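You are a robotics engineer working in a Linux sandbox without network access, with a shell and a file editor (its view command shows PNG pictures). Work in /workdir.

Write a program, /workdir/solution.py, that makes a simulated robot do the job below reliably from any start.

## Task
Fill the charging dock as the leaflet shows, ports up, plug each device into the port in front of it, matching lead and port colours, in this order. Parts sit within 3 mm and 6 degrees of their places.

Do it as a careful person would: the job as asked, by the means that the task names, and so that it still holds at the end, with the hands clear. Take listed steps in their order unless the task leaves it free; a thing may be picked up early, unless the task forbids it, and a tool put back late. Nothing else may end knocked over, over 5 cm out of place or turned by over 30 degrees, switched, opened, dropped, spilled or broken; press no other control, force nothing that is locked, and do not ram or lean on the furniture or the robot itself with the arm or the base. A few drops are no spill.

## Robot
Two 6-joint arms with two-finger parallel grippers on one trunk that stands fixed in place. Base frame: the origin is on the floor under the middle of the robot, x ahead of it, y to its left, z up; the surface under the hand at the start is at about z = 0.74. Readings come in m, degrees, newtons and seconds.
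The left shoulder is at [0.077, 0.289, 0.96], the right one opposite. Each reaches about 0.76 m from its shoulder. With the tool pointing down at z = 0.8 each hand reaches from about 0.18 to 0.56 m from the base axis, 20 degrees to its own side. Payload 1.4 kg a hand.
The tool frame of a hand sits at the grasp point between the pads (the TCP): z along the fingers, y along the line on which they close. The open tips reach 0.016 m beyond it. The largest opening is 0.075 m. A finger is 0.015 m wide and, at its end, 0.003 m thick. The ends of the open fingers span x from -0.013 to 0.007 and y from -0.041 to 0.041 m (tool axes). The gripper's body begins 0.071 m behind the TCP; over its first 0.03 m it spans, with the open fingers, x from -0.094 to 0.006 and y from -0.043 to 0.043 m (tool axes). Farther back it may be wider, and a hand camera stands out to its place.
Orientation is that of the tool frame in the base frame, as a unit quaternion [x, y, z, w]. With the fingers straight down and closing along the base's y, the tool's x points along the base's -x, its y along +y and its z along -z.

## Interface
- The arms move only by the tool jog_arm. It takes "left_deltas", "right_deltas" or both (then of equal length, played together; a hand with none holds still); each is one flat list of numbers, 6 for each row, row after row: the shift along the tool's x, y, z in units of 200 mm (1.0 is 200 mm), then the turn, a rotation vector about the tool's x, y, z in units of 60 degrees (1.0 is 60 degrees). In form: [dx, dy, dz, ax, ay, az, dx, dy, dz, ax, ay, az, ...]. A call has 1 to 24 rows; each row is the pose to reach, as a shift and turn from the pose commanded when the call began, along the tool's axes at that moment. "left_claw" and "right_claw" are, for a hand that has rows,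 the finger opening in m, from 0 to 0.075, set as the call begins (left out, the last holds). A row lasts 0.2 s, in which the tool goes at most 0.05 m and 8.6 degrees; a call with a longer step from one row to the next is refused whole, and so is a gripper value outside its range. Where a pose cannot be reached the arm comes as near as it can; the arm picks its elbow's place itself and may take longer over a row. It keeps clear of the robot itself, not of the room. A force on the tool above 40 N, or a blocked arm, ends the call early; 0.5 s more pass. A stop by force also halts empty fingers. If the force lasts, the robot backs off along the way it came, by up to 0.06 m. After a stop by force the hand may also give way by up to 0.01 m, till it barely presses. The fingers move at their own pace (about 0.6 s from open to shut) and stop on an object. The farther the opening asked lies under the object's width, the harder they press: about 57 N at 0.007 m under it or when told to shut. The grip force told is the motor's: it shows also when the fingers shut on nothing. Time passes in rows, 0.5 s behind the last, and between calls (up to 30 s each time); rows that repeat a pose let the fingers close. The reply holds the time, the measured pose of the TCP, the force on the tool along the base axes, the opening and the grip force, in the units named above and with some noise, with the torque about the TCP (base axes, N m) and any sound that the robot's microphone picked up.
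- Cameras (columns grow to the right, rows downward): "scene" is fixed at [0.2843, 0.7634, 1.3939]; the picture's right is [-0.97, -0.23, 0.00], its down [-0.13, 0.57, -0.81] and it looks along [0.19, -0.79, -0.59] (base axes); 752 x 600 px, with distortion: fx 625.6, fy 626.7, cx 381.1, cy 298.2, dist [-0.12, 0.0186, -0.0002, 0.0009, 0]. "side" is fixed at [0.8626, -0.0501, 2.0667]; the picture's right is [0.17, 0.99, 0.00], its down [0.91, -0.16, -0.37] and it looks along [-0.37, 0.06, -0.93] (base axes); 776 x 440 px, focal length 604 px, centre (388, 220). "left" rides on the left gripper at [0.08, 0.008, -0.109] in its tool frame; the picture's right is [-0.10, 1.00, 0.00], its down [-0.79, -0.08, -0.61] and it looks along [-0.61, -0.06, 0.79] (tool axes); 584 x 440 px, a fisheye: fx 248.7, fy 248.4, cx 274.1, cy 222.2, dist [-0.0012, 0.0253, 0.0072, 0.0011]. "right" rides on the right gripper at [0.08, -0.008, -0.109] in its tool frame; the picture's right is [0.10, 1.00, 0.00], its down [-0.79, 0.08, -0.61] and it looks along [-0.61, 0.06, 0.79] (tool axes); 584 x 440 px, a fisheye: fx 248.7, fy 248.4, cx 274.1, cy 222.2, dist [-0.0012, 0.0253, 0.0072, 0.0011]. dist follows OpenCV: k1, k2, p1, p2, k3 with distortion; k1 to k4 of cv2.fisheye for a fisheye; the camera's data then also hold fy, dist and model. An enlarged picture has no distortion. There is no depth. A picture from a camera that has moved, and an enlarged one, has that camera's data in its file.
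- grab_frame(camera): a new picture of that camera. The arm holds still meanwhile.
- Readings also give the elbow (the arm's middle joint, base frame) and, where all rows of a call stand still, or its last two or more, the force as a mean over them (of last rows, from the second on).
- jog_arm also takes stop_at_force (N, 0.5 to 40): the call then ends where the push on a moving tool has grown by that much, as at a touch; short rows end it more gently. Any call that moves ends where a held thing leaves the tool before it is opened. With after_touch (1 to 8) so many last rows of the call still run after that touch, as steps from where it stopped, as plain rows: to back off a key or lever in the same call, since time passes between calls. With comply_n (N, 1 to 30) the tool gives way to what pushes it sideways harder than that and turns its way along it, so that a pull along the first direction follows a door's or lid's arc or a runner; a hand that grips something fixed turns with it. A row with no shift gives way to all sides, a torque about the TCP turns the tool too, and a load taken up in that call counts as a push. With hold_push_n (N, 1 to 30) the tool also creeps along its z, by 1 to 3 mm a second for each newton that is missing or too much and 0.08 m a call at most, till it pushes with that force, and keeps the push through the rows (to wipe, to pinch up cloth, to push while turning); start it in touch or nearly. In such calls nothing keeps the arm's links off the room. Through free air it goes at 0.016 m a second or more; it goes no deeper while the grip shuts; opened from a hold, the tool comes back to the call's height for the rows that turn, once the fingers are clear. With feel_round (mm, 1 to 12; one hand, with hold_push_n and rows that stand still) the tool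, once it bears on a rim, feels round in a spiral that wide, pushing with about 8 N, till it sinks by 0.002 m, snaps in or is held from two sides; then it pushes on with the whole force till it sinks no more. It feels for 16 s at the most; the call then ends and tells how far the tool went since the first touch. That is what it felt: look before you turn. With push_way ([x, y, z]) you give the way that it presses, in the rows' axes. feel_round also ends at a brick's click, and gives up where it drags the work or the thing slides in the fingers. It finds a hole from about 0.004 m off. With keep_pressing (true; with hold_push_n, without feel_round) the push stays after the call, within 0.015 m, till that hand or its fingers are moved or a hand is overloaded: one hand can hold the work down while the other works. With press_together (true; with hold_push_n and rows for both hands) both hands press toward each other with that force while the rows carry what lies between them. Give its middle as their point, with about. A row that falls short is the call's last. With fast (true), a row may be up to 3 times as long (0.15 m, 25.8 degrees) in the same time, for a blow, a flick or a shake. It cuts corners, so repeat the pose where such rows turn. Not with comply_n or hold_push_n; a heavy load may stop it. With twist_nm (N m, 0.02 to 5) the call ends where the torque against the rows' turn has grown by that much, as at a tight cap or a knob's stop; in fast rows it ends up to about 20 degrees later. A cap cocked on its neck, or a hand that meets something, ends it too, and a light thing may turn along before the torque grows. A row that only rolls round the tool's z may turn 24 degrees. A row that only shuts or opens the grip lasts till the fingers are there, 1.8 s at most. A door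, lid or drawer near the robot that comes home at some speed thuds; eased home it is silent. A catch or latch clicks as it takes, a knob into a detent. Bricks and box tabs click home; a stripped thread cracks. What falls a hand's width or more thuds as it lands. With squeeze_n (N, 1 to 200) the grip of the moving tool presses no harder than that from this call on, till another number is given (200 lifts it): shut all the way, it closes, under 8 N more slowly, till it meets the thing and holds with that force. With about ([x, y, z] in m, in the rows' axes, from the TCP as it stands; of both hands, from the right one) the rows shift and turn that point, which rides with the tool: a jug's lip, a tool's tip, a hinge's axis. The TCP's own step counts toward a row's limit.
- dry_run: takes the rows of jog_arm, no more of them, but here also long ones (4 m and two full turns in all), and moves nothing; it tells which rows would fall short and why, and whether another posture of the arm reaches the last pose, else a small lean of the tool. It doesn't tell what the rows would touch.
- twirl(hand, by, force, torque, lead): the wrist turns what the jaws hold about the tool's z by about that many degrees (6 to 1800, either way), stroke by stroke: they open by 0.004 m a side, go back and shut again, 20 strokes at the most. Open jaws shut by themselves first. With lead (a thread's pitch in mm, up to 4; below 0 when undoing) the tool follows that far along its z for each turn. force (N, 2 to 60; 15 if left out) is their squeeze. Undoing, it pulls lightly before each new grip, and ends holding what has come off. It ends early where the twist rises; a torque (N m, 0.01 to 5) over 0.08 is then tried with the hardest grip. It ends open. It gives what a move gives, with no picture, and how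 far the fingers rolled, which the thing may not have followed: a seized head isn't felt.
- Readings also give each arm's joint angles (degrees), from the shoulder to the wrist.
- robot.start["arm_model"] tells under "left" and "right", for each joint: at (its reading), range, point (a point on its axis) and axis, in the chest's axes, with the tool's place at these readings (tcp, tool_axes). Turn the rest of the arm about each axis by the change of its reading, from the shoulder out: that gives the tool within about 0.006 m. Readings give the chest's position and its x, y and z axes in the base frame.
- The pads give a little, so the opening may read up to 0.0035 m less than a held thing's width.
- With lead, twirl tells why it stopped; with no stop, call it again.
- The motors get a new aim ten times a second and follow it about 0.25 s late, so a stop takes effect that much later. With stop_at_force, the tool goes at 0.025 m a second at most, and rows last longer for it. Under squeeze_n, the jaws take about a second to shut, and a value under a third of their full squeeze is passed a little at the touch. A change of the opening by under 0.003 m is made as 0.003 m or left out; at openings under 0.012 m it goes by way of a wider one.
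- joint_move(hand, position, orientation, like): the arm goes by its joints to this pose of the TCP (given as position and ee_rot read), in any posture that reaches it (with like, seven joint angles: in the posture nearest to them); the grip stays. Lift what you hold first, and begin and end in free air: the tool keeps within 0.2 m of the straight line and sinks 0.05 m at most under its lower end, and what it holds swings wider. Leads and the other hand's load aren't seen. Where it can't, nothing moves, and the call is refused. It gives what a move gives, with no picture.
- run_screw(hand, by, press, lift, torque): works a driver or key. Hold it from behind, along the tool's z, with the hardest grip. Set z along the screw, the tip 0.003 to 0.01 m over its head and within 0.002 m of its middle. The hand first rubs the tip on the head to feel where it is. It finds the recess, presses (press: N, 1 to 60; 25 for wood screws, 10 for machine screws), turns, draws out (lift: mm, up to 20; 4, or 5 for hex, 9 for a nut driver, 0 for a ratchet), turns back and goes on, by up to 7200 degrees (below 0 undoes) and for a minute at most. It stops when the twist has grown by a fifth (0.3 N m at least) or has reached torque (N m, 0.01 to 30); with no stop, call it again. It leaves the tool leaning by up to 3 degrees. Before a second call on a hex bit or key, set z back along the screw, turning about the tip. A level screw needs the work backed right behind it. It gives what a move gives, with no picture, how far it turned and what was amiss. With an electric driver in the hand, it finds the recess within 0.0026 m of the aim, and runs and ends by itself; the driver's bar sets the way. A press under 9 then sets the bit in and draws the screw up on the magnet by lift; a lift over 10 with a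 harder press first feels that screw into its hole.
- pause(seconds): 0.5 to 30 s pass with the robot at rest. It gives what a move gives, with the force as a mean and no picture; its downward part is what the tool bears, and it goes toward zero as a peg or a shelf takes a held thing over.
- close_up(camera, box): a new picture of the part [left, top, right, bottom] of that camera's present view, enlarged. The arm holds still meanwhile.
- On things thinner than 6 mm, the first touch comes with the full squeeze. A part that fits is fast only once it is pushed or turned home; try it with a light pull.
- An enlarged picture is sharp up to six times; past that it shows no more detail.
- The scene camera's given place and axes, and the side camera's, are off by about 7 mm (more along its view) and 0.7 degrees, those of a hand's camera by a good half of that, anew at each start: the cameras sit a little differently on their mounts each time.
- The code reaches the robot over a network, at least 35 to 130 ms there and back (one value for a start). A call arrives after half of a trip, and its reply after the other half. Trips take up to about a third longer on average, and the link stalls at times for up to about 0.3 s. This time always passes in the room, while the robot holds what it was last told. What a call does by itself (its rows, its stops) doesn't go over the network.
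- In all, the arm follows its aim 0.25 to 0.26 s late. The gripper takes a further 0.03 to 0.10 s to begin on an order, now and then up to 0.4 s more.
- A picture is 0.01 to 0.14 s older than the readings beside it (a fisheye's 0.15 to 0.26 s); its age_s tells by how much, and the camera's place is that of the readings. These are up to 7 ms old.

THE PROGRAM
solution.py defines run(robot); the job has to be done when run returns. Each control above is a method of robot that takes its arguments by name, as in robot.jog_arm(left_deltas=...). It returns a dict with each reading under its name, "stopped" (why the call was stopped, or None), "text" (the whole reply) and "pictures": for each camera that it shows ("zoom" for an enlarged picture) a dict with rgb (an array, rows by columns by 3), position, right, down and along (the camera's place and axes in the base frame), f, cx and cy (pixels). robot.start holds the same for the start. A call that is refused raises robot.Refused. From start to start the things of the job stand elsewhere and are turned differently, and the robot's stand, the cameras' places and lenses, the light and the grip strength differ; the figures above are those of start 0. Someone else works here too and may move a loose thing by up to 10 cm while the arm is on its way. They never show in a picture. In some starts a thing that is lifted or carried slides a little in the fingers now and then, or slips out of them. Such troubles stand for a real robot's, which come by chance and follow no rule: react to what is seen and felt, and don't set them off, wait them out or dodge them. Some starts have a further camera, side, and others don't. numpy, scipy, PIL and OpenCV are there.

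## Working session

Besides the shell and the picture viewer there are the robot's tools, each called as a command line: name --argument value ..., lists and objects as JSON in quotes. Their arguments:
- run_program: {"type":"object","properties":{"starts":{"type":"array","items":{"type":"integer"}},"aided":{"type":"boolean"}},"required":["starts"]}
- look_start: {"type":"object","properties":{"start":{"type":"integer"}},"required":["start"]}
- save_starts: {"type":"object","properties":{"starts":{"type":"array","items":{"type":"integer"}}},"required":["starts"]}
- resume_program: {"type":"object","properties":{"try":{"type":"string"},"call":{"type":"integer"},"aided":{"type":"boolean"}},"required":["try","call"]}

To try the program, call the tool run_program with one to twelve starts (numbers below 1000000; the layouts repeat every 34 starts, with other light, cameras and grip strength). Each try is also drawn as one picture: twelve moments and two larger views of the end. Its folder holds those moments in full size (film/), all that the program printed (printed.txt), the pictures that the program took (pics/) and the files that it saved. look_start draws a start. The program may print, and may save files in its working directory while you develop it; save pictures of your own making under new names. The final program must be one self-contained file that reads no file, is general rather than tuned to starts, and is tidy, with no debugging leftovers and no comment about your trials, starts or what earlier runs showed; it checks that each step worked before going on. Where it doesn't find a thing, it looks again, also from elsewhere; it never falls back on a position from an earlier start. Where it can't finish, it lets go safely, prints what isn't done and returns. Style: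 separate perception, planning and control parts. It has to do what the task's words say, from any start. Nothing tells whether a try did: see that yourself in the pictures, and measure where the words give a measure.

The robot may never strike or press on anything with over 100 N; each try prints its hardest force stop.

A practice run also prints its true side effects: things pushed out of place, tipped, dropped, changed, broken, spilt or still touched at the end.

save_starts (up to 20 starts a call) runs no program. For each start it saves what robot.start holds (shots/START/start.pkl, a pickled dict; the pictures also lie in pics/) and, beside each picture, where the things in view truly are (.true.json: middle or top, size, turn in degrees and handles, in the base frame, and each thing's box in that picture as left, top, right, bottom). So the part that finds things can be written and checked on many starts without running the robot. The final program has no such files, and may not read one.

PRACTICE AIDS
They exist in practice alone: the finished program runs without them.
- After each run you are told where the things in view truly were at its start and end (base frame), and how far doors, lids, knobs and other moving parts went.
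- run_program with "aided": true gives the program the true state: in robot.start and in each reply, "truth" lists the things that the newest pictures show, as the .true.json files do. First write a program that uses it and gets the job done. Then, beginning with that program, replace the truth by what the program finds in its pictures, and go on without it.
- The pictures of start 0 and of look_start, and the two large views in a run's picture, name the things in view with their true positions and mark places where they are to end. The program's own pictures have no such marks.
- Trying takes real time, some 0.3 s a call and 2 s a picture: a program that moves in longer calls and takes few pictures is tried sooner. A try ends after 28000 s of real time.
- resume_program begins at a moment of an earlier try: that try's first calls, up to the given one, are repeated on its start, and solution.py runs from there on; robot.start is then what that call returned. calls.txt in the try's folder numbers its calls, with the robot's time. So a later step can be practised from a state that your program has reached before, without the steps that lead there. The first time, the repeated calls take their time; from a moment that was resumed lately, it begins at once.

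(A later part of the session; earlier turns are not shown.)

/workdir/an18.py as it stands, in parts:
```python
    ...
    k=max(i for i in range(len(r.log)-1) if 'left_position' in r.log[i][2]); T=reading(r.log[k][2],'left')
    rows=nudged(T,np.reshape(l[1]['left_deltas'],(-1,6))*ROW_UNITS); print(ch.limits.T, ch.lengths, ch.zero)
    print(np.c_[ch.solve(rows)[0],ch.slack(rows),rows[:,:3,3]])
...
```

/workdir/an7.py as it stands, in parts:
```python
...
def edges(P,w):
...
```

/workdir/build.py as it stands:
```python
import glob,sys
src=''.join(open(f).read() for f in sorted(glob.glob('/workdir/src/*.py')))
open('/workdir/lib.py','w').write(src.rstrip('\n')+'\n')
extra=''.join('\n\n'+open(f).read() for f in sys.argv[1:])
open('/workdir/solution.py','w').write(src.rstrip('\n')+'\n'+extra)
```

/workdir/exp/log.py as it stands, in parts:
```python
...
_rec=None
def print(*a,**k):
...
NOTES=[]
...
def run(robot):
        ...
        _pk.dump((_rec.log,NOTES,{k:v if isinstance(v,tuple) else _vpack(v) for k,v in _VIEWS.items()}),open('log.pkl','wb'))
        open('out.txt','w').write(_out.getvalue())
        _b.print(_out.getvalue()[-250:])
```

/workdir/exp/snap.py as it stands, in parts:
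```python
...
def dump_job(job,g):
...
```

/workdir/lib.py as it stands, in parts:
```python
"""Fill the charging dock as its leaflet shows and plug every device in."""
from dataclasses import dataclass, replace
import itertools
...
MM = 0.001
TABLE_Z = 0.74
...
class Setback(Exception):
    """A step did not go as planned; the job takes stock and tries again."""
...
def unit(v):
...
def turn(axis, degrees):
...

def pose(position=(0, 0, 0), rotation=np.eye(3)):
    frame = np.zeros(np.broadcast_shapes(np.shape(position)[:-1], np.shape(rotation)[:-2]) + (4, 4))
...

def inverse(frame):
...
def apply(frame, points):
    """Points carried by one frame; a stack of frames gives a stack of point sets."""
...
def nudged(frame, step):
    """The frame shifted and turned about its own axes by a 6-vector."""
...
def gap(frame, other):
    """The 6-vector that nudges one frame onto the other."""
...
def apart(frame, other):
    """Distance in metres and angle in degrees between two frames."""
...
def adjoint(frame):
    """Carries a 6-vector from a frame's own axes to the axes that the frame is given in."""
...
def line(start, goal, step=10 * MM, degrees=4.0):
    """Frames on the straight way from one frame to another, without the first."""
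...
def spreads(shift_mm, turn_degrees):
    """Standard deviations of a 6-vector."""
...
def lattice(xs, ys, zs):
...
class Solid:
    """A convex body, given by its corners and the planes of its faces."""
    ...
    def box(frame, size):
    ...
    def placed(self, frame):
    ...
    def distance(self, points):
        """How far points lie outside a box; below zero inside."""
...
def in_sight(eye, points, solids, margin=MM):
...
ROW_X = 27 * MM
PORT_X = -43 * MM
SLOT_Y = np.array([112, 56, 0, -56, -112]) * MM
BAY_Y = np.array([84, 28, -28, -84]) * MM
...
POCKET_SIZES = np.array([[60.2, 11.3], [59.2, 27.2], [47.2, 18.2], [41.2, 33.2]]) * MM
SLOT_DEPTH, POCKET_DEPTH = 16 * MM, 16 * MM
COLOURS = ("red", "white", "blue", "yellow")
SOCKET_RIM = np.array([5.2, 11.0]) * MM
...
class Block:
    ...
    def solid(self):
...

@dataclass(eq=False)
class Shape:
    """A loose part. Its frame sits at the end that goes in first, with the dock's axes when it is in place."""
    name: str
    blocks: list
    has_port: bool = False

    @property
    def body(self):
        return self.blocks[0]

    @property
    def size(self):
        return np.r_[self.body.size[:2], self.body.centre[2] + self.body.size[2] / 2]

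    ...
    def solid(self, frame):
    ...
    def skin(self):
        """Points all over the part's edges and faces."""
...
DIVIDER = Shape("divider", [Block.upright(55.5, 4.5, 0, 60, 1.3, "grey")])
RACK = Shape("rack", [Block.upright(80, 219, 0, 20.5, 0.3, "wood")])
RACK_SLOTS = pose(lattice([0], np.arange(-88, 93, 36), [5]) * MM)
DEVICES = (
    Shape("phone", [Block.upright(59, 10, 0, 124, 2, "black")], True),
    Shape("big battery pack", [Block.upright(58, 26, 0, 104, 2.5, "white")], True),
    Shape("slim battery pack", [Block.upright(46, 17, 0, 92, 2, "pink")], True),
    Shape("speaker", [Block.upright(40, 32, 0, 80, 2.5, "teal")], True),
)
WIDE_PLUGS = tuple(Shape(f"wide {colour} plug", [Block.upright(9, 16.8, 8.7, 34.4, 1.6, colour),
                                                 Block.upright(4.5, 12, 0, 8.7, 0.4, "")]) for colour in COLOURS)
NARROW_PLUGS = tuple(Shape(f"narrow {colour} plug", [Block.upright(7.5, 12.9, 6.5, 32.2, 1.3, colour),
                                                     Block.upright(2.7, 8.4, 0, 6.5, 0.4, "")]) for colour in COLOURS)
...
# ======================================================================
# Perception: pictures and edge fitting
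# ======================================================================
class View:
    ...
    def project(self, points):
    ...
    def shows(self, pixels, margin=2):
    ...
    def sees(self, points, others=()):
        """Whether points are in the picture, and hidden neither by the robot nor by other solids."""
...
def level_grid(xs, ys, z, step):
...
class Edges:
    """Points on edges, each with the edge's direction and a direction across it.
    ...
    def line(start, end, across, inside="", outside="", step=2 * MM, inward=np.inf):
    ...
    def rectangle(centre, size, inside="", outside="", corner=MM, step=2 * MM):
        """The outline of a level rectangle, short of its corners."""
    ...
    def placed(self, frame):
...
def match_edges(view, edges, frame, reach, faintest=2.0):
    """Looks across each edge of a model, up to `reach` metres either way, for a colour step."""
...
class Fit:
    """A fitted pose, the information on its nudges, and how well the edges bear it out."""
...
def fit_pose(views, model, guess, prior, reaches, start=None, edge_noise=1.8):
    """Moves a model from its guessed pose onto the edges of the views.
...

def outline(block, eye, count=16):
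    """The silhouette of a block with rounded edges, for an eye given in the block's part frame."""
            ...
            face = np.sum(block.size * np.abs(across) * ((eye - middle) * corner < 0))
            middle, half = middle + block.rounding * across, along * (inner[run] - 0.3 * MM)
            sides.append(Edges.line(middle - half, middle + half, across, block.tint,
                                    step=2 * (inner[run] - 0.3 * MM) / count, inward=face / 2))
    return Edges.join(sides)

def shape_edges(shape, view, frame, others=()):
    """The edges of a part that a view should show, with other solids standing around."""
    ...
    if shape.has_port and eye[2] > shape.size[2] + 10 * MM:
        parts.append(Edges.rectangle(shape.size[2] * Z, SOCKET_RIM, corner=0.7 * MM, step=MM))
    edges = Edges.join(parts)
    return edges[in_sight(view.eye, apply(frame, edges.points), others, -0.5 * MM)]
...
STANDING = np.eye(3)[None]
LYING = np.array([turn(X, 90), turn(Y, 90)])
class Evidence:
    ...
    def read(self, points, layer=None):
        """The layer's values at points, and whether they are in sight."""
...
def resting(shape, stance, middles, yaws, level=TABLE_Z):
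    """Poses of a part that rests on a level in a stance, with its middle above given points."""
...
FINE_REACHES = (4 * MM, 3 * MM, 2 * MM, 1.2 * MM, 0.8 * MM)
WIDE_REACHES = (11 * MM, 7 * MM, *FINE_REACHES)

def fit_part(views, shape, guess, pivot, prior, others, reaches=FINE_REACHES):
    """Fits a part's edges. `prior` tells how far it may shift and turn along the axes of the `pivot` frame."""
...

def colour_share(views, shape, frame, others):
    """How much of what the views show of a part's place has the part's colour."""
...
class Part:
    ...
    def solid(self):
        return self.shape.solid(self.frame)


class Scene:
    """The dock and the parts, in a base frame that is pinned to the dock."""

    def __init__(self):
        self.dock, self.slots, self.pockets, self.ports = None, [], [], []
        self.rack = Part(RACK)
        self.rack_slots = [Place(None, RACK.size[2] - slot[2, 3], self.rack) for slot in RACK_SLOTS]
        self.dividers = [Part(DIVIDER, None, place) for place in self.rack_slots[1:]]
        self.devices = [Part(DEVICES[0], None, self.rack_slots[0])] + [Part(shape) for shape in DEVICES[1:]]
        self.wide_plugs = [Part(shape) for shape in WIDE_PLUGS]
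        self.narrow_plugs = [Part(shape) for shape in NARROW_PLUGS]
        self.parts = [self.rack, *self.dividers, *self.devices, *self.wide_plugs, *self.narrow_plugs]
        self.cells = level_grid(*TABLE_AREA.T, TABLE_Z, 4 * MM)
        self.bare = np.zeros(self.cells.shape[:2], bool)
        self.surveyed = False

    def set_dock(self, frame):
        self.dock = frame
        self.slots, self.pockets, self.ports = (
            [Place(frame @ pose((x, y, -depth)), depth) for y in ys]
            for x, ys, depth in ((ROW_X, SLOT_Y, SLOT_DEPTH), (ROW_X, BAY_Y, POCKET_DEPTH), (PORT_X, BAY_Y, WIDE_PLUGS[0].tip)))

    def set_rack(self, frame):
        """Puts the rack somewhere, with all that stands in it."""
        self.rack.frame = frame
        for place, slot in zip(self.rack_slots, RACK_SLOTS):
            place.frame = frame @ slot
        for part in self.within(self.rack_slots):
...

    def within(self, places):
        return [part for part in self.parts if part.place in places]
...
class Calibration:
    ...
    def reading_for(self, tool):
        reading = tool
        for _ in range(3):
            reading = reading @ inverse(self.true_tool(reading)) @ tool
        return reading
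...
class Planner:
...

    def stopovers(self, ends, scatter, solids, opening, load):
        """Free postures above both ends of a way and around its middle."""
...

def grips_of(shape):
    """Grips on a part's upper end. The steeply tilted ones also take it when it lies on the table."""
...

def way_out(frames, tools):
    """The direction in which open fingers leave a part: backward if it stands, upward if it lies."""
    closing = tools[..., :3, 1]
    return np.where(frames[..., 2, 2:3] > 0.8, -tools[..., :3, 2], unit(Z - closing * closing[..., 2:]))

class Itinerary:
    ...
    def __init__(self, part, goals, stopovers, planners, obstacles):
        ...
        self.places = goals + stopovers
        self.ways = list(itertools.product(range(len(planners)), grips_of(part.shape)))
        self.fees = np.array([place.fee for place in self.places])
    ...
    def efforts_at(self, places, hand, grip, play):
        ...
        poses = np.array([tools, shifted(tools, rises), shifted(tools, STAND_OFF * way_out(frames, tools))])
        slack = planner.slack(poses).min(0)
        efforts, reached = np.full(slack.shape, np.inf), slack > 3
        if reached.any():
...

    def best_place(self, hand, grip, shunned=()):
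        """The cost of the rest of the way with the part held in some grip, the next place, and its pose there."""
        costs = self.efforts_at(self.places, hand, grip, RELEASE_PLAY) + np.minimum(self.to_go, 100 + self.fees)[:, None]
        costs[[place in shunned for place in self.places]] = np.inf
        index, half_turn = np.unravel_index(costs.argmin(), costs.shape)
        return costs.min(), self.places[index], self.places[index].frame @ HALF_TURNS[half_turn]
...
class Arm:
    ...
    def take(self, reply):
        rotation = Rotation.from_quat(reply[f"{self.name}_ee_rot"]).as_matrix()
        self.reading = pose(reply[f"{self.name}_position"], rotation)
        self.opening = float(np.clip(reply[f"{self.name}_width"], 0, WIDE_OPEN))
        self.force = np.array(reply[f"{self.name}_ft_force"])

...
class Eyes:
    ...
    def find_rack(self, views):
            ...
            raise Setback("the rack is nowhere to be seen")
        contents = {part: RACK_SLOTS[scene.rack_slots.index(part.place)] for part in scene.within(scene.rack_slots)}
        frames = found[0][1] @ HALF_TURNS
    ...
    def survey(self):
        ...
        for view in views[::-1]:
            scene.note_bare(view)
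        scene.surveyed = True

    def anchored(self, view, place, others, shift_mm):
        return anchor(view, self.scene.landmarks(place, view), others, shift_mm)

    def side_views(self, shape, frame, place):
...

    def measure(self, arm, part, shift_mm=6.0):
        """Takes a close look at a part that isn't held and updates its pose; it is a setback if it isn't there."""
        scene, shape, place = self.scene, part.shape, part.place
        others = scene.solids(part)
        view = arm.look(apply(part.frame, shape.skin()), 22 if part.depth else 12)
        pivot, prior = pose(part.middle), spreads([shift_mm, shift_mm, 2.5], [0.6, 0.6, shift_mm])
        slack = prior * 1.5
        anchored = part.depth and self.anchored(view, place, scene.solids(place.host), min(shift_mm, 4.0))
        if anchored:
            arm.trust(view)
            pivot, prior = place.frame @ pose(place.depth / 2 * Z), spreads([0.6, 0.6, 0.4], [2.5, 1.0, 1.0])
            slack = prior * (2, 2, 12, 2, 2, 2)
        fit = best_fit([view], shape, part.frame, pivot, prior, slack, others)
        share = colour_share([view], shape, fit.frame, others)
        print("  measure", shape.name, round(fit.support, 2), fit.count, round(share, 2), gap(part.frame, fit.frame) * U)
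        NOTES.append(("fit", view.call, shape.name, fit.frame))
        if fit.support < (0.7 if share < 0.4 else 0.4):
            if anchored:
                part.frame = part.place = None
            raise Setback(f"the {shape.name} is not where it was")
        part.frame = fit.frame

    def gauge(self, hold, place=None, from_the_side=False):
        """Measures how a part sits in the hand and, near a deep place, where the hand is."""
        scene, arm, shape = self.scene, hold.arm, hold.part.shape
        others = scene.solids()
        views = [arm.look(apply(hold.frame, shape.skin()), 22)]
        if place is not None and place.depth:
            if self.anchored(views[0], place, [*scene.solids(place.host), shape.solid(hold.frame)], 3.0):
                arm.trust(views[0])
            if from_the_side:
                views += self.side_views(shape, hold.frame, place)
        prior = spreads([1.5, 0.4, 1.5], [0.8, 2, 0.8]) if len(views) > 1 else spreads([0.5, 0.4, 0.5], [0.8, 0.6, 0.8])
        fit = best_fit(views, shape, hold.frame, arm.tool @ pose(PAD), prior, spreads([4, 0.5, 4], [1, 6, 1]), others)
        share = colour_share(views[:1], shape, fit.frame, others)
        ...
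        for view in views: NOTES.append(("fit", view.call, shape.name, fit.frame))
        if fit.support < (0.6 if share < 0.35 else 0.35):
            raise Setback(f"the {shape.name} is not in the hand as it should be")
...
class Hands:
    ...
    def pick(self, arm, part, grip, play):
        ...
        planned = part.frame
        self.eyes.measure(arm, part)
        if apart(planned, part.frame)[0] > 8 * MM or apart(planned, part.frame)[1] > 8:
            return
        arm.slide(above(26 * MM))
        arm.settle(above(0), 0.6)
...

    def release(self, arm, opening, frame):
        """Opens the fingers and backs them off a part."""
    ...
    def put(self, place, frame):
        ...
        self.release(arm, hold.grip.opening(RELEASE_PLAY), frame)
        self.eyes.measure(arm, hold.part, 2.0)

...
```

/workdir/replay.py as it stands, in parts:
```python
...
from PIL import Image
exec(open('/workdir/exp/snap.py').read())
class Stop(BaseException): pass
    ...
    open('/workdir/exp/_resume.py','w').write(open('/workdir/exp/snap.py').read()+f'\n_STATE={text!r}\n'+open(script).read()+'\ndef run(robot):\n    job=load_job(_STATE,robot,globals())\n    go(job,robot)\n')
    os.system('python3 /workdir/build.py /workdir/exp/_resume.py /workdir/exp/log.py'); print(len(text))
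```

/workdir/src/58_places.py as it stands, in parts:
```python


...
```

View /workdir/pics/a.png

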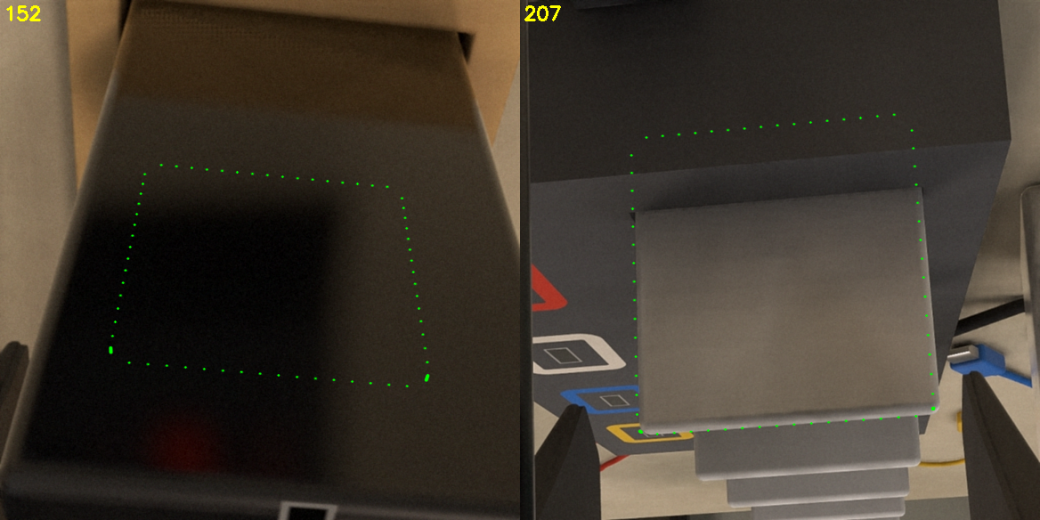

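```bash
cd /workdir && rm -rf src_old && cp -r src src_old && python3 - <<'E'
import re
def sub(f,a,b,n=1):
    s=open(f).read(); assert s.count(a)>=1,(f,a); open(f,'w').write(s.replace(a,b) if n==0 else s.replace(a,b,n))
open('ed.py','w').write('''def sub(f,a,b,n=1):
    f='/workdir/src/'+f+'.py'; s=open(f).read(); assert s.count(a)>=1,(f,a); assert n!=1 or s.count(a)==1,('many',f,a); open(f,'w').write(s.replace(a,b))
def cut(f,a,b,new):
    """replace from the start of a up to (not including) b; b=None means to the end"""
    f='/workdir/src/'+f+'.py'; s=open(f).read(); assert s.count(a)==1,(f,a,s.count(a)); i=s.index(a); j=len(s) if b is None else s.index(b,i+1); open(f,'w').write(s[:i]+new+s[j:])
def add(f,new): open('/workdir/src/'+f+'.py','a').write(new)
''')
from ed import *
sub('10_parts','SLOT_DEPTH, POCKET_DEPTH = 16 * MM, 16 * MM','SLOT_DEPTH, POCKET_DEPTH = 16 * MM, 22 * MM')
sub('20_view','''def outline(block, eye, count=16):''','''def outline(block, eye):''')
sub('20_view','''            middle, half = middle + block.rounding * across, along * (inner[run] - 0.3 * MM)
            sides.append(Edges.line(middle - half, middle + half, across, block.tint,
                                    step=2 * (inner[run] - 0.3 * MM) / count, inward=face / 2))''','''            middle, half = middle + block.rounding * across, inner[run] - 0.3 * MM
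            sides.append(Edges.line(middle - half * along, middle + half * along, across, block.tint,
                                    step=max(half / 8, 0.2 * MM), inward=face / 2))''')
sub('20_view','''        parts.append(Edges.rectangle(shape.size[2] * Z, SOCKET_RIM, corner=0.7 * MM, step=MM))
''','''        parts.append(socket_edges(shape))
''')
sub('20_view','''def shape_edges(''','''def socket_edges(shape):
    return Edges.rectangle(shape.size[2] * Z, SOCKET_RIM, corner=0.7 * MM, step=MM)


def shape_edges(''')
cut('36_fit','def fit_part','def colour_share','''def fit_part(views, shape, guess, pivot, prior, others, reaches=FINE_REACHES, head_start=np.zeros(6)):
    """Fits a part's edges. `prior` tells how far it may shift and turn along the axes of the `pivot` frame."""
    inside = inverse(pivot) @ guess
    fit = fit_pose(views, lambda view, frame: shape_edges(shape, view, frame @ inside, others).placed(inside),
                   pivot, prior, reaches, nudged(pivot, head_start))
    carry = adjoint(inside)
    return Fit(fit.frame @ inside, carry.T @ fit.information @ carry, fit.support, fit.count)


def best_fit(views, shape, guess, pivot, prior, slack, others):
    """Fits a part near its guessed pose. If the edges don't bear that out, tries poses as far off as `slack`."""
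    best = fit_part(views, shape, guess, pivot, prior, others, FINE_REACHES[1:])
    to_beat = best.support + 0.06
    for attempt, scatter in enumerate(np.random.default_rng(0).normal(size=(16, 6))):
        if best.support > 0.86:
            break
        fit = fit_part(views, shape, guess, pivot, slack, others, WIDE_REACHES[min(attempt, 1):], scatter * slack * (attempt > 0))
        if fit.support > to_beat and fit.count > 0.9 * best.count:
            best, to_beat = fit, fit.support
    return best


def port_up(view, shape, frame, others):
    """A device's pose, turned end for end if the view shows that its port is at the other end."""
    ends = frame, frame @ pose(shape.size[2] * Z, turn(X, 180))
    for end, other_end in (ends, ends[::-1]):
        rim = socket_edges(shape)
        points = apply(end, rim.points)
        if unit(view.eye - points[0]) @ end[:3, 2] > 0.4 and view.sees(points, others).all():
            found = match_edges(view, rim, end, 2.5 * MM, faintest=9.0)
            return end if len(found.points) > 0.4 * found.sought else other_end
    return frame


''')
# scene
cut('40_scene','@dataclass(eq=False)\nclass Place','@dataclass(eq=False)\nclass Part','''@dataclass(eq=False)
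class Place:
    """Where a part can be left: on the table, or `depth` deep in its `host`. A deep place without one is in the dock."""
    seat: np.ndarray
    depth: float = 0.0
    host: "Part" = None
    fee: float = 0.0

    @property
    def frame(self):
        return self.seat if self.host is None else self.host.frame @ self.seat


''')
sub('40_scene','''        return self.shape.solid(self.frame)

''','''        return self.shape.solid(self.frame)

    @property
    def standing(self):
        return self.frame[2, 2] > 0.9

    def sits_in(self, places):
        """Whether the part is in one of some places, the right way up and all the way down."""
        if self.place not in places or not self.standing:
            return False
        return abs((inverse(self.place.frame) @ self.frame)[2, 3]) < (1.0 if self.shape.is_plug else 3.0) * MM


@dataclass(eq=False)
class Lead:
    """A lead's plugs, and the dock's port and the device's socket that they belong in."""
    wide: Part
    narrow: Part
    port: Place
    socket: Place

    @property
    def colour(self):
        return self.wide.shape.body.tint

    @property
    def loose_plugs(self):
        return [plug for plug in (self.wide, self.narrow) if not plug.depth]

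''')
cut('40_scene','        self.dock, self.slots','    def within','''        self.dock, self.slots, self.pockets, self.leads = None, [], [], []
        self.rack = Part(RACK)
        self.rack_slots = [Place(slot, RACK.size[2] - slot[2, 3], self.rack) for slot in RACK_SLOTS]
        self.dividers = [Part(DIVIDER, None, place) for place in self.rack_slots[1:]]
        self.devices = [Part(DEVICES[0], None, self.rack_slots[0])] + [Part(shape) for shape in DEVICES[1:]]
        self.plugs = []
        self.cells = level_grid(*TABLE_AREA.T, TABLE_Z, 4 * MM)
        self.bare = np.zeros(self.cells.shape[:2], bool)
        self.surveyed = False

    @property
    def parts(self):
        return [self.rack, *self.dividers, *self.devices, *self.plugs]

    def set_dock(self, frame):
        self.dock = frame
        self.slots, self.pockets, ports = (
            [Place(frame @ pose((x, y, -depth)), depth) for y in ys]
            for x, ys, depth in ((ROW_X, SLOT_Y, SLOT_DEPTH), (ROW_X, BAY_Y, POCKET_DEPTH), (PORT_X, BAY_Y, WIDE_PLUGS[0].tip)))
        for wide, narrow, port, device in zip(WIDE_PLUGS, NARROW_PLUGS, ports, self.devices):
            socket = Place(pose((device.shape.size[2] - narrow.tip) * Z), narrow.tip, device)
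            self.leads.append(Lead(Part(wide), Part(narrow), port, socket))
            self.plugs += self.leads[-1].loose_plugs

    def set_rack(self, frame):
        """Puts the rack somewhere, with all that stands in it."""
        self.rack.frame = frame
        for part in self.within(self.rack_slots):
            part.frame = part.place.frame

''')
# grips
cut('56_grip','def grips_of','def way_out','''def grips_of(shape, standing):
    """Grips on a part's upper end, and on its middle if it doesn't stand. The steep ones take it when it lies."""
    tilts = (-45, -25, -12, 0, 10, 20, 30, 40, 53) + (() if standing else (-135, -112, -90, -68, 70, 90, 110, 127))
    grips = []
    for yaw, tilt in itertools.product((0, 90, 180, 270), tilts):
        rotation, forward = hand_rotation(yaw, tilt), turn(Z, yaw) @ X * np.sign(tilt)
        height = shape.size[2] - min(14 * MM, 0.35 * shape.size[2]) if abs(tilt) < 60 else shape.body.centre[2]
        point = height * Z - rotation @ PAD
        if abs(tilt) > 42:
            beyond = np.max((point + FINGERTIP @ rotation.T) @ forward) - np.abs(forward) @ shape.size / 2 + 1.2 * MM
            point = point - max(beyond, 0) * forward
        edgewise = yaw % 180 == 90
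        fee = 1.5 * edgewise + 0.5 * (tilt < 0) + (abs(tilt - 15) / 50 if abs(tilt) < 60 else abs(abs(tilt) - 90) / 80)
        grips.append(Grip(pose(point, rotation), shape.size[1 - edgewise], fee))
    return grips


''')
sub('56_grip','''    return np.where(frames[..., 2, 2:3] > 0.8,''','''    return np.where(np.abs(frames[..., 2, 2:3]) > 0.8,''')
sub('56_grip','''        self.ways = list(itertools.product(range(len(planners)), grips_of(part.shape)))''','''        grips = grips_of(part.shape, part.frame is not None and part.standing)
        self.ways = list(itertools.product(range(len(planners)), grips))''')
sub('56_grip','''        slack = planner.slack(poses).min(0)
        efforts, reached''','''        slack, hopeful = np.zeros(tools.shape[:2]), (tools[..., 2, 2] < 0) & (planner.chain.slack(tools) > -15)
        slack[hopeful] = planner.slack(poses[:, hopeful]).min(0)
        efforts, reached''')
sub('56_grip','''    def best_place(self, hand, grip, shunned=()):''','''    def best_place(self, hand, grip):''')
sub('56_grip','''        costs[[place in shunned for place in self.places]] = np.inf
''','')
sub('56_grip','''        for _ in range(3):
            self.to_go''','''        for _ in range(4):
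            self.to_go''')
open('src/58_places.py','w').write('''

def table_places(scene, part, stances, spots, yaws):
    """Places where a part rests on the table."""
    return [Place(frame, fee=1.0) for stance in stances for spot in spots for frame in resting(part.shape, stance, spot, yaws)]


def spots_near(scene, part, point, count):
    """The free spots, handy for the arms, that are nearest to a point and have room for a part."""
    spots = scene.free_spots(part, part.shape.size[0 if part.frame is None or part.standing else 2] / 2 + 14 * MM)
    spots = spots[(spots[:, 0] > 0.24) & (spots[:, 0] < 0.56) & (np.abs(spots[:, 1]) < 0.46)]
    return spots[np.argsort(np.linalg.norm(spots[:, :2] - point, axis=1))[:2 * count:2]]


def stopovers(scene, part, goals):
    """Places where a part can wait for another grip."""
    shape, places = part.shape, []
    if shape is DIVIDER:
        places = scene.empty(scene.slots + scene.rack_slots[1:])
    elif shape is DEVICES[0]:
        places = scene.empty(scene.rack_slots[:1])
    elif shape.has_port:
        places = table_places(scene, part, STANDING, spots_near(scene, part, (0.34, 0), 45), np.arange(0, 180, 45.0))
    if part.frame is None or not part.standing:
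        places += table_places(scene, part, LYING, spots_near(scene, part, (0.34, 0), 40)[::4], np.arange(0, 360, 30.0))
    return [place for place in places if place not in goals]


def aside_places(scene, part, points):
    """Places on the table where a device stands well away from some points."""
    spots = spots_near(scene, part, (0.34, 0.3), 200)
    away = np.linalg.norm(spots[:, None, :2] - np.array(points)[:, :2], axis=-1).min(1)
    return table_places(scene, part, STANDING, spots[away > min(0.24, away.max() - 0.04)][:30], np.arange(0, 180, 45.0))
''')
sub('58_places','def table_places(scene, part, stances','def table_places(part, stances'); sub('58_places','table_places(scene, part,','table_places(part,',0)
# eyes
sub('72_eyes','''        contents = {part: RACK_SLOTS[scene.rack_slots.index(part.place)] for part in scene.within(scene.rack_slots)}''','''        contents = {part: part.place.seat for part in scene.within(scene.rack_slots)}''')
sub('72_eyes','''            scene.note_bare(view)
        scene.surveyed = True
''','''            scene.note_bare(view)
        scene.surveyed = True
        for part in loose:
            if not part.standing:
                self.confirm(part, 3)
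''')
cut('72_eyes','    def measure(','    def gauge(','''    def measure(self, arm, part, shift_mm=6.0):
        """Takes a close look at a part that isn't held, and updates its pose. Tells whether it was seen."""
        scene, shape, place = self.scene, part.shape, part.place
        others = scene.solids(part)
        view = arm.look(apply(part.frame, shape.skin()), 22 if part.depth else 12)
        pivot, prior = pose(part.middle), spreads([shift_mm, shift_mm, 2.5], [0.6, 0.6, shift_mm])
        slack = prior * 1.5 if place or part.standing else spreads(1.5 * shift_mm, 8)
        if part.depth and self.anchored(view, place, scene.solids(place.host), min(shift_mm, 4.0)):
            arm.trust(view)
            pivot, prior = place.frame @ pose(place.depth / 2 * Z), spreads([0.6, 0.6, 0.4], [2.5, 1.0, 1.0])
            slack = spreads([1, 1, 3], [4, 5, 2])
        fit = best_fit([view], shape, part.frame, pivot, prior, slack, others)
        share = colour_share([view], shape, fit.frame, others)
        print("  measure", shape.name, round(fit.support, 2), fit.count, round(share, 2), gap(part.frame, fit.frame) * U)
        NOTES.append(("fit", view.call, shape.name, fit.frame))
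        if fit.support < (0.72 if share < 0.4 else 0.55) or fit.count < 25:
            return False
        part.frame = port_up(view, shape, fit.frame, others) if shape.has_port else fit.frame
        return True

    def confirm(self, part, looks=1):
        """Measures a part from wherever it can be seen well; it is a setback if it isn't there."""
        seen, target = 0, apply(part.frame, (0, 0, 0.8 * part.shape.size[2]))
        for arm in sorted(self.arms, key=lambda arm: np.linalg.norm(arm.tool[:3, 3] - target)):
            for _ in self.tour(arm, target, (0.17, 0.3), 35, 3, [part]):
                seen += self.measure(arm, part)
                if seen >= looks:
                    return
        if not seen:
            part.frame = part.place = None
            raise Setback(f"the {part.shape.name} is not where it was")

''')
sub('72_eyes','''spreads([4, 0.5, 4], [1, 6, 1])''','''spreads([4, 0.5, 4], [1, 9, 1])''')
sub('72_eyes','''fit.support < (0.6 if share < 0.35 else 0.35)''','''fit.support < (0.6 if share < 0.35 else 0.45)''')
sub('80_hands','''        self.eyes.measure(arm, part)
        if apart(planned, part.frame)[0] > 8 * MM or apart(planned, part.frame)[1] > 8:
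            return
''','''        seen = self.eyes.measure(arm, part)
        if not seen:
            self.eyes.confirm(part)
        if apart(planned, part.frame)[0] > 8 * MM or apart(planned, part.frame)[1] > 8:
            return
        if not seen:
            self.eyes.call(arm)
            arm.travel(above(STAND_OFF), self.scene.obstacles())
            self.eyes.measure(arm, part)
''')
sub('80_hands','''        self.eyes.measure(arm, hold.part, 2.0)''','''        if not self.eyes.measure(arm, hold.part, 2.0):
            self.eyes.confirm(hold.part)''')
sub('80_hands','''    def release(self''','''    def take_stock(self):
        """After a surprise: forgets a part that is no longer in the fingers."""
        if self.hold is not None:
            self.hold.arm.set_fingers(0.0)
            with contextlib.suppress(Setback):
                self.check_hold()

    def release(self''')
sub('00_head','from dataclasses','import contextlib\nfrom dataclasses')
cut('90_job','    def stopovers',None,'''    def cheapest(self, parts, goals, choose, good_enough, without=()):
        """The best choice for any of some parts: among the direct ways if one is good enough, else with stopovers."""
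        planners = [arm.planner for arm in self.arms]
        for direct in (True, False):
            best = min(((*choose(Itinerary(part, goals, [] if direct else stopovers(self.scene, part, goals), planners,
                                           self.scene.solids(part, *without))), part) for part in parts), key=lambda choice: choice[0])
            if best[0] < good_enough:
                break
        return best

    def make_room(self, parts, goal, waiting):
        """Moves a device that keeps the arms from some parts or from their goal."""
        scene, points = self.scene, [goal.frame[:3, 3]] + [part.middle for part in parts]
        loose = [device for device in scene.devices if device.place not in scene.pockets and device not in parts + waiting]
        loose.sort(key=lambda device: np.linalg.norm(device.middle - points, axis=1).min())
        for count, device in enumerate(loose, 1):
            if np.isfinite(self.cheapest(parts, [goal], Itinerary.best_grip, np.inf, loose[:count])[0]):
                print("ROOM", device.shape.name)
                for_good = device.depth or not scene.empty(scene.slots)
                places = [scene.pockets[scene.devices.index(device)]] if for_good else aside_places(scene, device, points)
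                return self.deliver([device], places, parts + waiting)
        raise Setback(f"no way for the {parts[0].shape.name}")

    def set_off(self, goals):
        """Puts the held part into a goal, or into the best place on the way there."""
        hold = self.hands.hold
        choose = lambda itinerary: itinerary.best_place(self.arms.index(hold.arm), hold.grip)
        cost, place, frame, _ = self.cheapest([hold.part], goals, choose, 6)
        print("PUT", round(cost, 1), place in goals, frame[:3, 3] * 1000)
        if np.isinf(cost):
            raise Setback(f"no place for the {hold.part.shape.name}")
        self.hands.put(place, frame)

    def deliver(self, parts, goals, waiting=[]):
        """Brings one of some parts into one of some places."""
        for _ in range(10):
            if any(part.sits_in(goals) for part in parts):
                return
            if self.hands.hold is None:
                cost, hand, grip, play, part = self.cheapest(parts, goals, Itinerary.best_grip, 11)
                if np.isinf(cost):
                    self.make_room(parts, goals[0], waiting)
                    continue
                print("PICK", part.shape.name, round(cost, 1), self.arms[hand].name, Rotation.from_matrix((part.frame @ grip.tool)[:3, :3] @ DOWN).as_euler("ZYX", True), play)
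                self.hands.pick(self.arms[hand], part, grip, play)
            if self.hands.hold is not None:
                self.set_off(goals if self.hands.hold.part in parts else [])
        raise Setback(f"the {parts[0].shape.name} does not get to its place")

    def fill_dock(self):
        scene = self.scene
        for index in reversed(range(len(scene.slots))):
            self.deliver([part for part in scene.dividers if part.place not in scene.slots[index + 1:]], [scene.slots[index]])
        for pocket, device in zip(scene.pockets[::-1], scene.devices[::-1]):
            self.deliver([device], [pocket])

    def do(self):
        for _ in range(self.PATIENCE):
            try:
                self.prepare()
                self.fill_dock()
                break
            except Setback as setback:
                print("SETBACK", setback)
                self.hands.take_stock()
                self.scene.surveyed = self.hands.hold is not None
        self.collect()


def run(robot):
    Job(robot).do()
''')
open('exp/collect.py','w').write('''
def _collect(self):
    arm=self.arms[1]; eyes=self.eyes
    SNAP(self)
    for x,y in ((0.3,-0.1),(0.3,-0.3),(0.45,-0.27),(0.6,-0.33),(0.62,-0.2)):
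        for _ in eyes.tour(arm,np.array([x,y,TABLE_Z]),(0.2,0.3),55,1):
            NOTES.append(("wide",arm.glance().call))
            NOTES.append(("zoom",arm.look(lattice((x-.12,x+.12),(y-.12,y+.12),[TABLE_Z])).call))
    eyes.park(arm)
    for c in eyes.fixed: NOTES.append(("fixed",c.look(lattice((.22,.75),(-.42,.1),[TABLE_Z])).call))
    SNAP(self)
Job.collect=_collect
''')
s=open('exp/log.py').read()
s=open('exp/snap.py').read()+s.replace("U=np.r_","""_SNAPS={}
def SNAP(job): _SNAPS[len(_rec.log)-1]=dump_job(job,globals())
def _snapped(f):
    def g(self,*a,**k):
        if _rec and len(_rec.log)-1 not in _SNAPS: SNAP(self)
        return f(self,*a,**k)
    return g
for _n in ('deliver','connect','set_off','inspect'):
    if hasattr(Job,_n): setattr(Job,_n,_snapped(getattr(Job,_n)))
U=np.r_""").replace("        open('out.txt'","        _pk.dump(_SNAPS,open('snaps.pkl','wb'))\n        open('out.txt'")
open('exp/log.py','w').write(s)
E
python3 build.py exp/collect.py exp/log.py && cat > an20.py <<'E'
from rp import *
from lib import *
import time
r=Run('017_start1')
N={n[1]:n for n in r.notes if n[0]=='fit'}
ph=DEVICES[0]
for calls in ([272],[279,280,281],[284],[286]):
    V=[r.view(c) for c in calls]; g=N[calls[0]][3]; t0=time.time()
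    if calls==[272]: f=best_fit(V,ph,g,g@pose(.008*Z),spreads([.6,.6,.4],[2.5,1,1]),spreads([1,1,3],[4,5,2]),[Solid.box(g@pose((0,0,.0055)),(.08,.08,.02))])
    else: f=best_fit(V,ph,g,g@pose(.11*Z),spreads([1.5,.4,1.5],[.8,2,.8]),spreads([4,.5,4],[1,9,1]),[])
    print(calls,round(f.support,2),f.count,gap(g,f.frame)*U,round(time.time()-t0,1), np.allclose(port_up(V[0],ph,f.frame,[]),f.frame))
E
python3 an20.py
```

```text
[272] 0.54 46 [-0.41 -0.69  0.85 -0.38  3.56 -0.5 ] 0.5 True
[279, 280, 281] 0.4 98 [-0.26 -0.06  0.45  0.02  0.23  0.18] 1.6 True
[284] 0.72 66 [ 0.01  0.05  0.04  0.09 -0.1   0.04] 0.5 True
[286] 0.74 79 [ 19.07  -0.22   1.77   0.02 -13.7    0.12] 0.5 True
```

```bash
cd /workdir && cat > an20.py <<'E'
from rp import *
from lib import *
import time
r=Run('017_start1')
N={n[1]:n for n in r.notes if n[0]=='fit'}
ph=DEVICES[0]; ims=[]
for calls in ([272],[279,280,281]):
    V=[r.view(c) for c in calls]; g=N[calls[0]][3]; res=[]
    O=[Solid.box(g@pose((0,0,.0055)),(.08,.08,.02))] if len(calls)==1 else []
    for a in range(-20,21,4):
      for dx in (-12,-6,0,6,12):
        G=g@pose((dx*MM,0,.03))@pose(rotation=turn(Y,a))@pose((0,0,-.03))
        f=fit_part(V,ph,G,G@pose(.03*Z),spreads([4,1,4],[1,3,1]),O,WIDE_REACHES[1:])
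        res.append((f.support,f.count,f.frame))
    res.sort(key=lambda x:-x[0])
    for s,c,F in res[:6]: print(calls,round(s,2),c,gap(g,F)*U)
    for v in V[:2]: ims.append(draw(v,apply(res[0][2],shape_edges(ph,v,res[0][2],O).points)))
tile(ims,'pics/a.png',3,500)
E
python3 an20.py
```

```text
[272] 0.82 70 [  9.21  -0.67   2.46  -0.42 -15.72  -0.27]
[272] 0.8 68 [ 17.81  -1.38  -1.4   -0.56 -17.11   0.75]
[272] 0.74 62 [ 13.35  -0.88  -0.38  -0.36 -15.83   0.48]
[272] 0.7 58 [ 3.37 -0.59 -4.06 -0.12 -8.87  0.09]
[272] 0.7 58 [ 2.25 -0.51 -3.71 -0.1  -8.56  0.06]
[272] 0.69 59 [-8.75 -0.73  0.64 -0.44 -5.9  -0.25]
[279, 280, 281] 0.54 169 [  9.41   0.15   5.54   0.01 -16.81  -0.26]
[279, 280, 281] 0.51 158 [  8.96   0.22   5.4    0.06 -16.54  -0.34]
[279, 280, 281] 0.48 148 [  8.68   0.18   5.33   0.02 -16.34  -0.29]
[279, 280, 281] 0.47 139 [ 1.09  0.09  2.22 -0.09 -9.82 -0.12]
[279, 280, 281] 0.46 137 [ 1.11  0.09  2.21 -0.08 -9.82 -0.13]
[279, 280, 281] 0.46 146 [  9.79   0.08   6.92  -0.13 -19.21  -0.1 ]
```

View /workdir/pics/a.png

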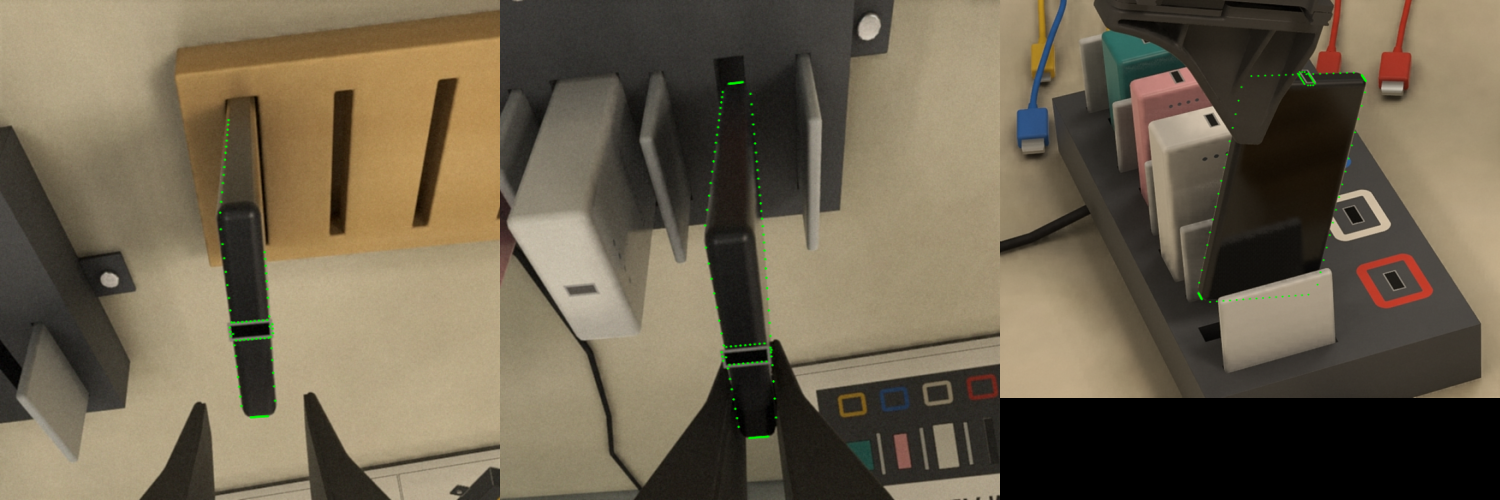

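```bash
cd /workdir && python3 sm.py 017_start1 0 245 | cut -c1-150; python3 - <<'E'
from rp import *
from lib import *
r=Run('017_start1')
N={n[1]:n for n in r.notes if n[0]=='fit'}; g=N[272][3]; ims=[]
pts=apply(g,DEVICES[0].skin())
for c in sorted(r.files):
    if c in r.views and 60<c<272:
        v=r.view(c); p=v.project(pts)
        if v.shows(p).mean()>.45 and in_sight(v.eye,pts,v.blockers).mean()>.3:
            ims.append(label(draw(v,apply(g,shape_edges(DEVICES[0],v,g).points)),c))
print(len(ims)); ims=ims[-12:] 
tile(ims,'pics/a.png',4,380)
E
```

```text
[66] PICK divider 6 left [ -3 -53 0 ] 0.016 m0.85/0.67 PUT goal a a a t t t t t t t a a t d0.3 m0.86/1.0
[102] PICK divider 6 left [ -3 -40 0 ] 0.016 m0.82/0.79 PUT goal a a t t d-0.02 m0.83/1.0
[124] PICK divider 5 left [ -3 -30 0 ] 0.016 m0.93/1.0 PUT goal a a t t d-0.69 m0.91/1.0
[146] PICK divider 5 left [ -3 -20 0 ] 0.016 m0.89/1.0 PUT goal a a t d-0.98 m0.89/1.0
[167] PICK divider 9 left [-93 -20 -0 ] 0.016 m1.0/0.48 PUT goal a a t d-0.66 m1.0/1.0
[187] PICK speaker 8 right [112 -40 -0 ] 0.016 m0.94/0.62 PUT goal a a a a t t d-2. m0.61/0.88
[217] PICK slim battery pack 10 right [ 11 -30 0] 0.016 m0.7/0.96 PUT goal a a a t d-4.39 m0.51/1.0
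[243] PICK big battery pack 5 left [-37 -30 0 ] 0.016
9
```

View /workdir/pics/a.png

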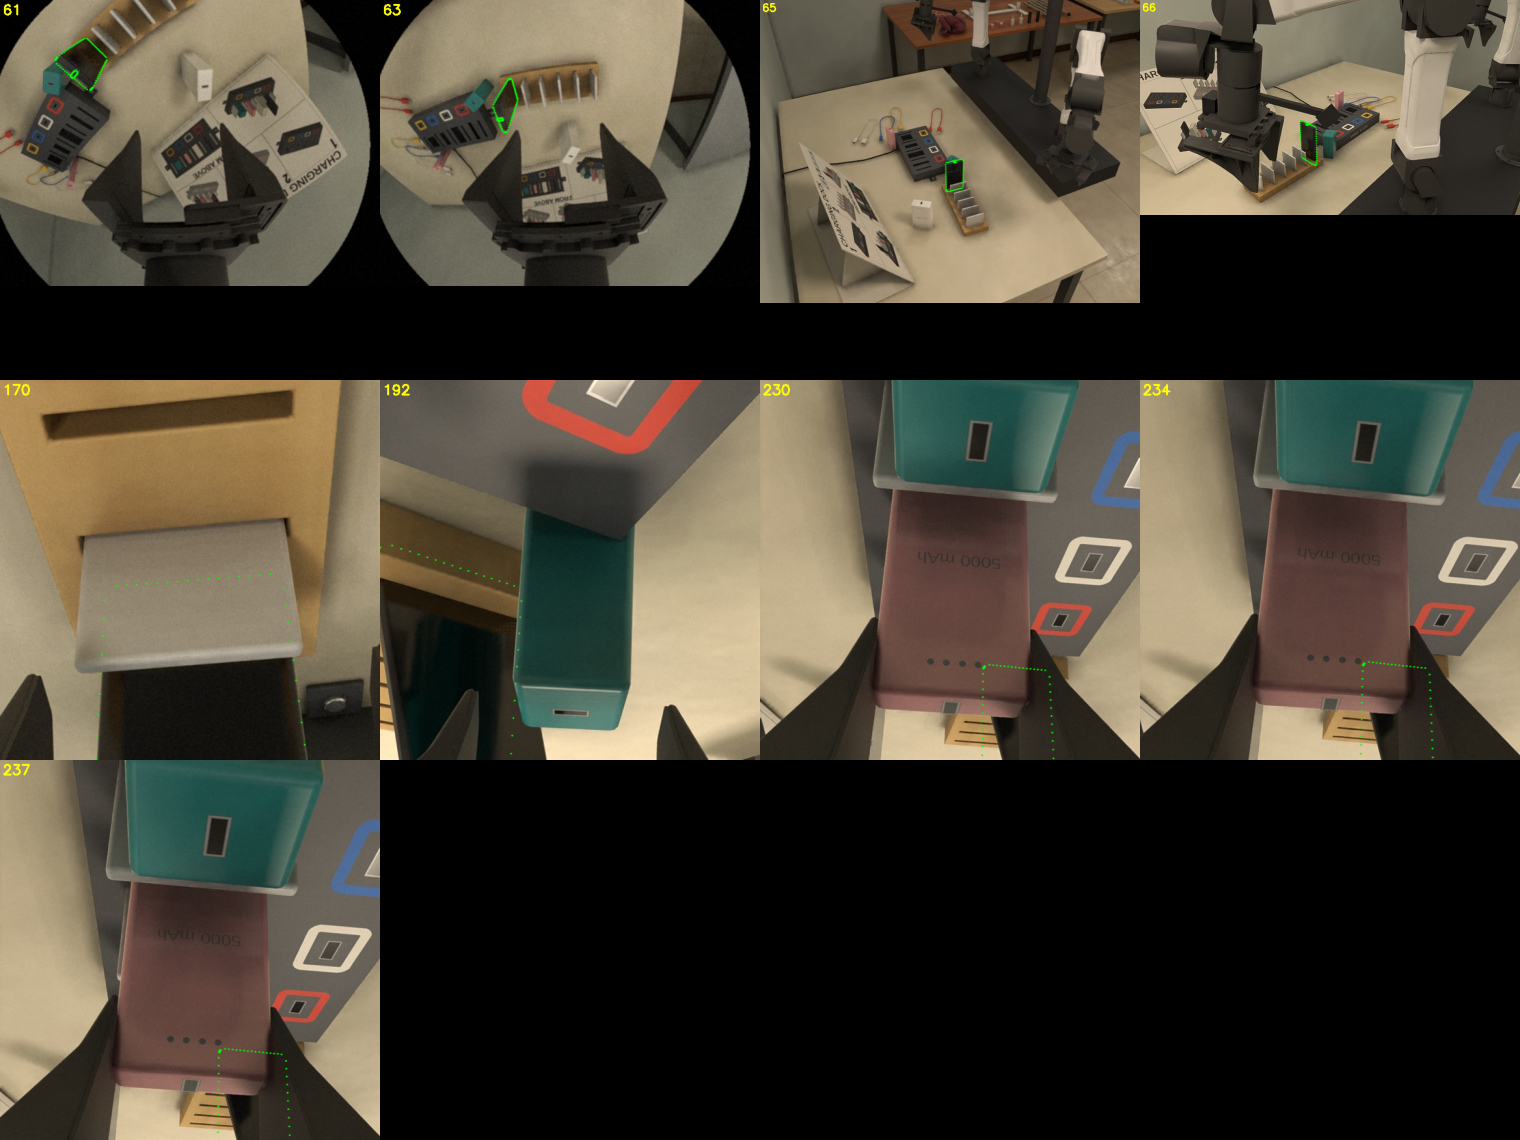

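```bash
cd /workdir && cat > an21.py <<'E'
from rp import *
from lib import *
import sys
r=Run('017_start1')
N={n[1]:n for n in r.notes if n[0]=='fit'}; g=N[272][3]; ph=DEVICES[0].solid(g)
st=dict(r.log[0][2]); C=chains_of(st)
def rd(rep,h): return pose(rep[h+'_position'],Rotation.from_quat(rep[h+'_ee_rot']).as_matrix())
# correction from nearest picture of that hand
for k in range(168,272):
    n,a,rep=r.log[k]
    if n!='jog_arm': continue
    h='left' if 'left_deltas' in a else 'right'
    prev=[l[2] for l in r.log[:k] if h+'_position' in l[2]][-1]
    rows=nudged(rd(prev,h),np.reshape(a[h+'_deltas'],(-1,6))*ROW_UNITS)
    ks=[c for c in r.views if r.log[c][1].get('camera')==h]; c=min(ks,key=lambda c:abs(c-k))
    p=list(r.log[c][2]['pictures'].values())[0]; told=pose(p['position'],np.array([p['right'],p['down'],p['along']]).T)
    corr=r.views[c][0]@inverse(told)
    T=corr@np.concatenate([line(x,y) for x,y in zip([rd(prev,h),*rows],rows)])
    cs,rad=hand_spheres(rep[h+'_width']); d=ph.distance(apply(T,cs))-rad
    if d.min()<.025: i,j=np.unravel_index(d.argmin(),d.shape); print(k,h,round(d.min()*1000),cs[j]*1000,i,len(T),rep[h+'_ft_force'],rep['t'],rep['text'][-80:].replace('\n',' ') if 'sound' in rep['text'] else '')
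E
python3 an21.py;  python3 - <<'E'
from rp import *
ims=[label(np.array(Image.open(f).convert('RGB')),f.split('/')[-1]) for f in sorted(glob.glob('runs/017_start1/film/*'))[8:12]]
tile(ims,'pics/a.png',2)
E
```

```text
169 left 12 [-47.2 -35.7 -27. ] 55 57 [0.4, -0.3, 0.5] 288.2 
171 left 6 [-55.84 -35.7  -35.  ] 0 2 [-1.3, 0.9, -0.1] 289.4 
172 left 0 [-63.67 -35.7  -53.  ] 6 14 [-1.1, -0.5, -0.7] 292.8 
173 left -7 [-55.84 -27.45 -35.  ] 0 4 [-2.4, -0.3, 0.1] 294.4 
174 left -7 [-47.2   27.45 -27.  ] 4 10 [0.0, 0.5, -3.0] 297.0 
175 left -2 [-38.56 -27.45 -19.  ] 0 39 [-4.9, 1.2, -0.4] 301.0 
183 left 19 [  87.   -9. -118.] 6 8 [4.4, -1.3, 8.6] 310.6 
184 left 25 [  87.   -9. -118.] 0 2 [-7.2, 2.4, 0.7] 311.6 
185 left 23 [  87.   -9. -118.] 0 4 [-3.0, 1.0, 0.6] 313.2 
188 left 7 [  6.   -35.67   6.  ] 10 67 [2.1, 2.2, 1.5] 320.3 
270 left 4 [ 6.   12.75 15.5 ] 27 29 [0.7, 0.2, 0.3] 472.4 
271 left 11 [ 6.   12.75 15.5 ] 0 2 [-0.4, -0.4, 1.2] 473.4 
```

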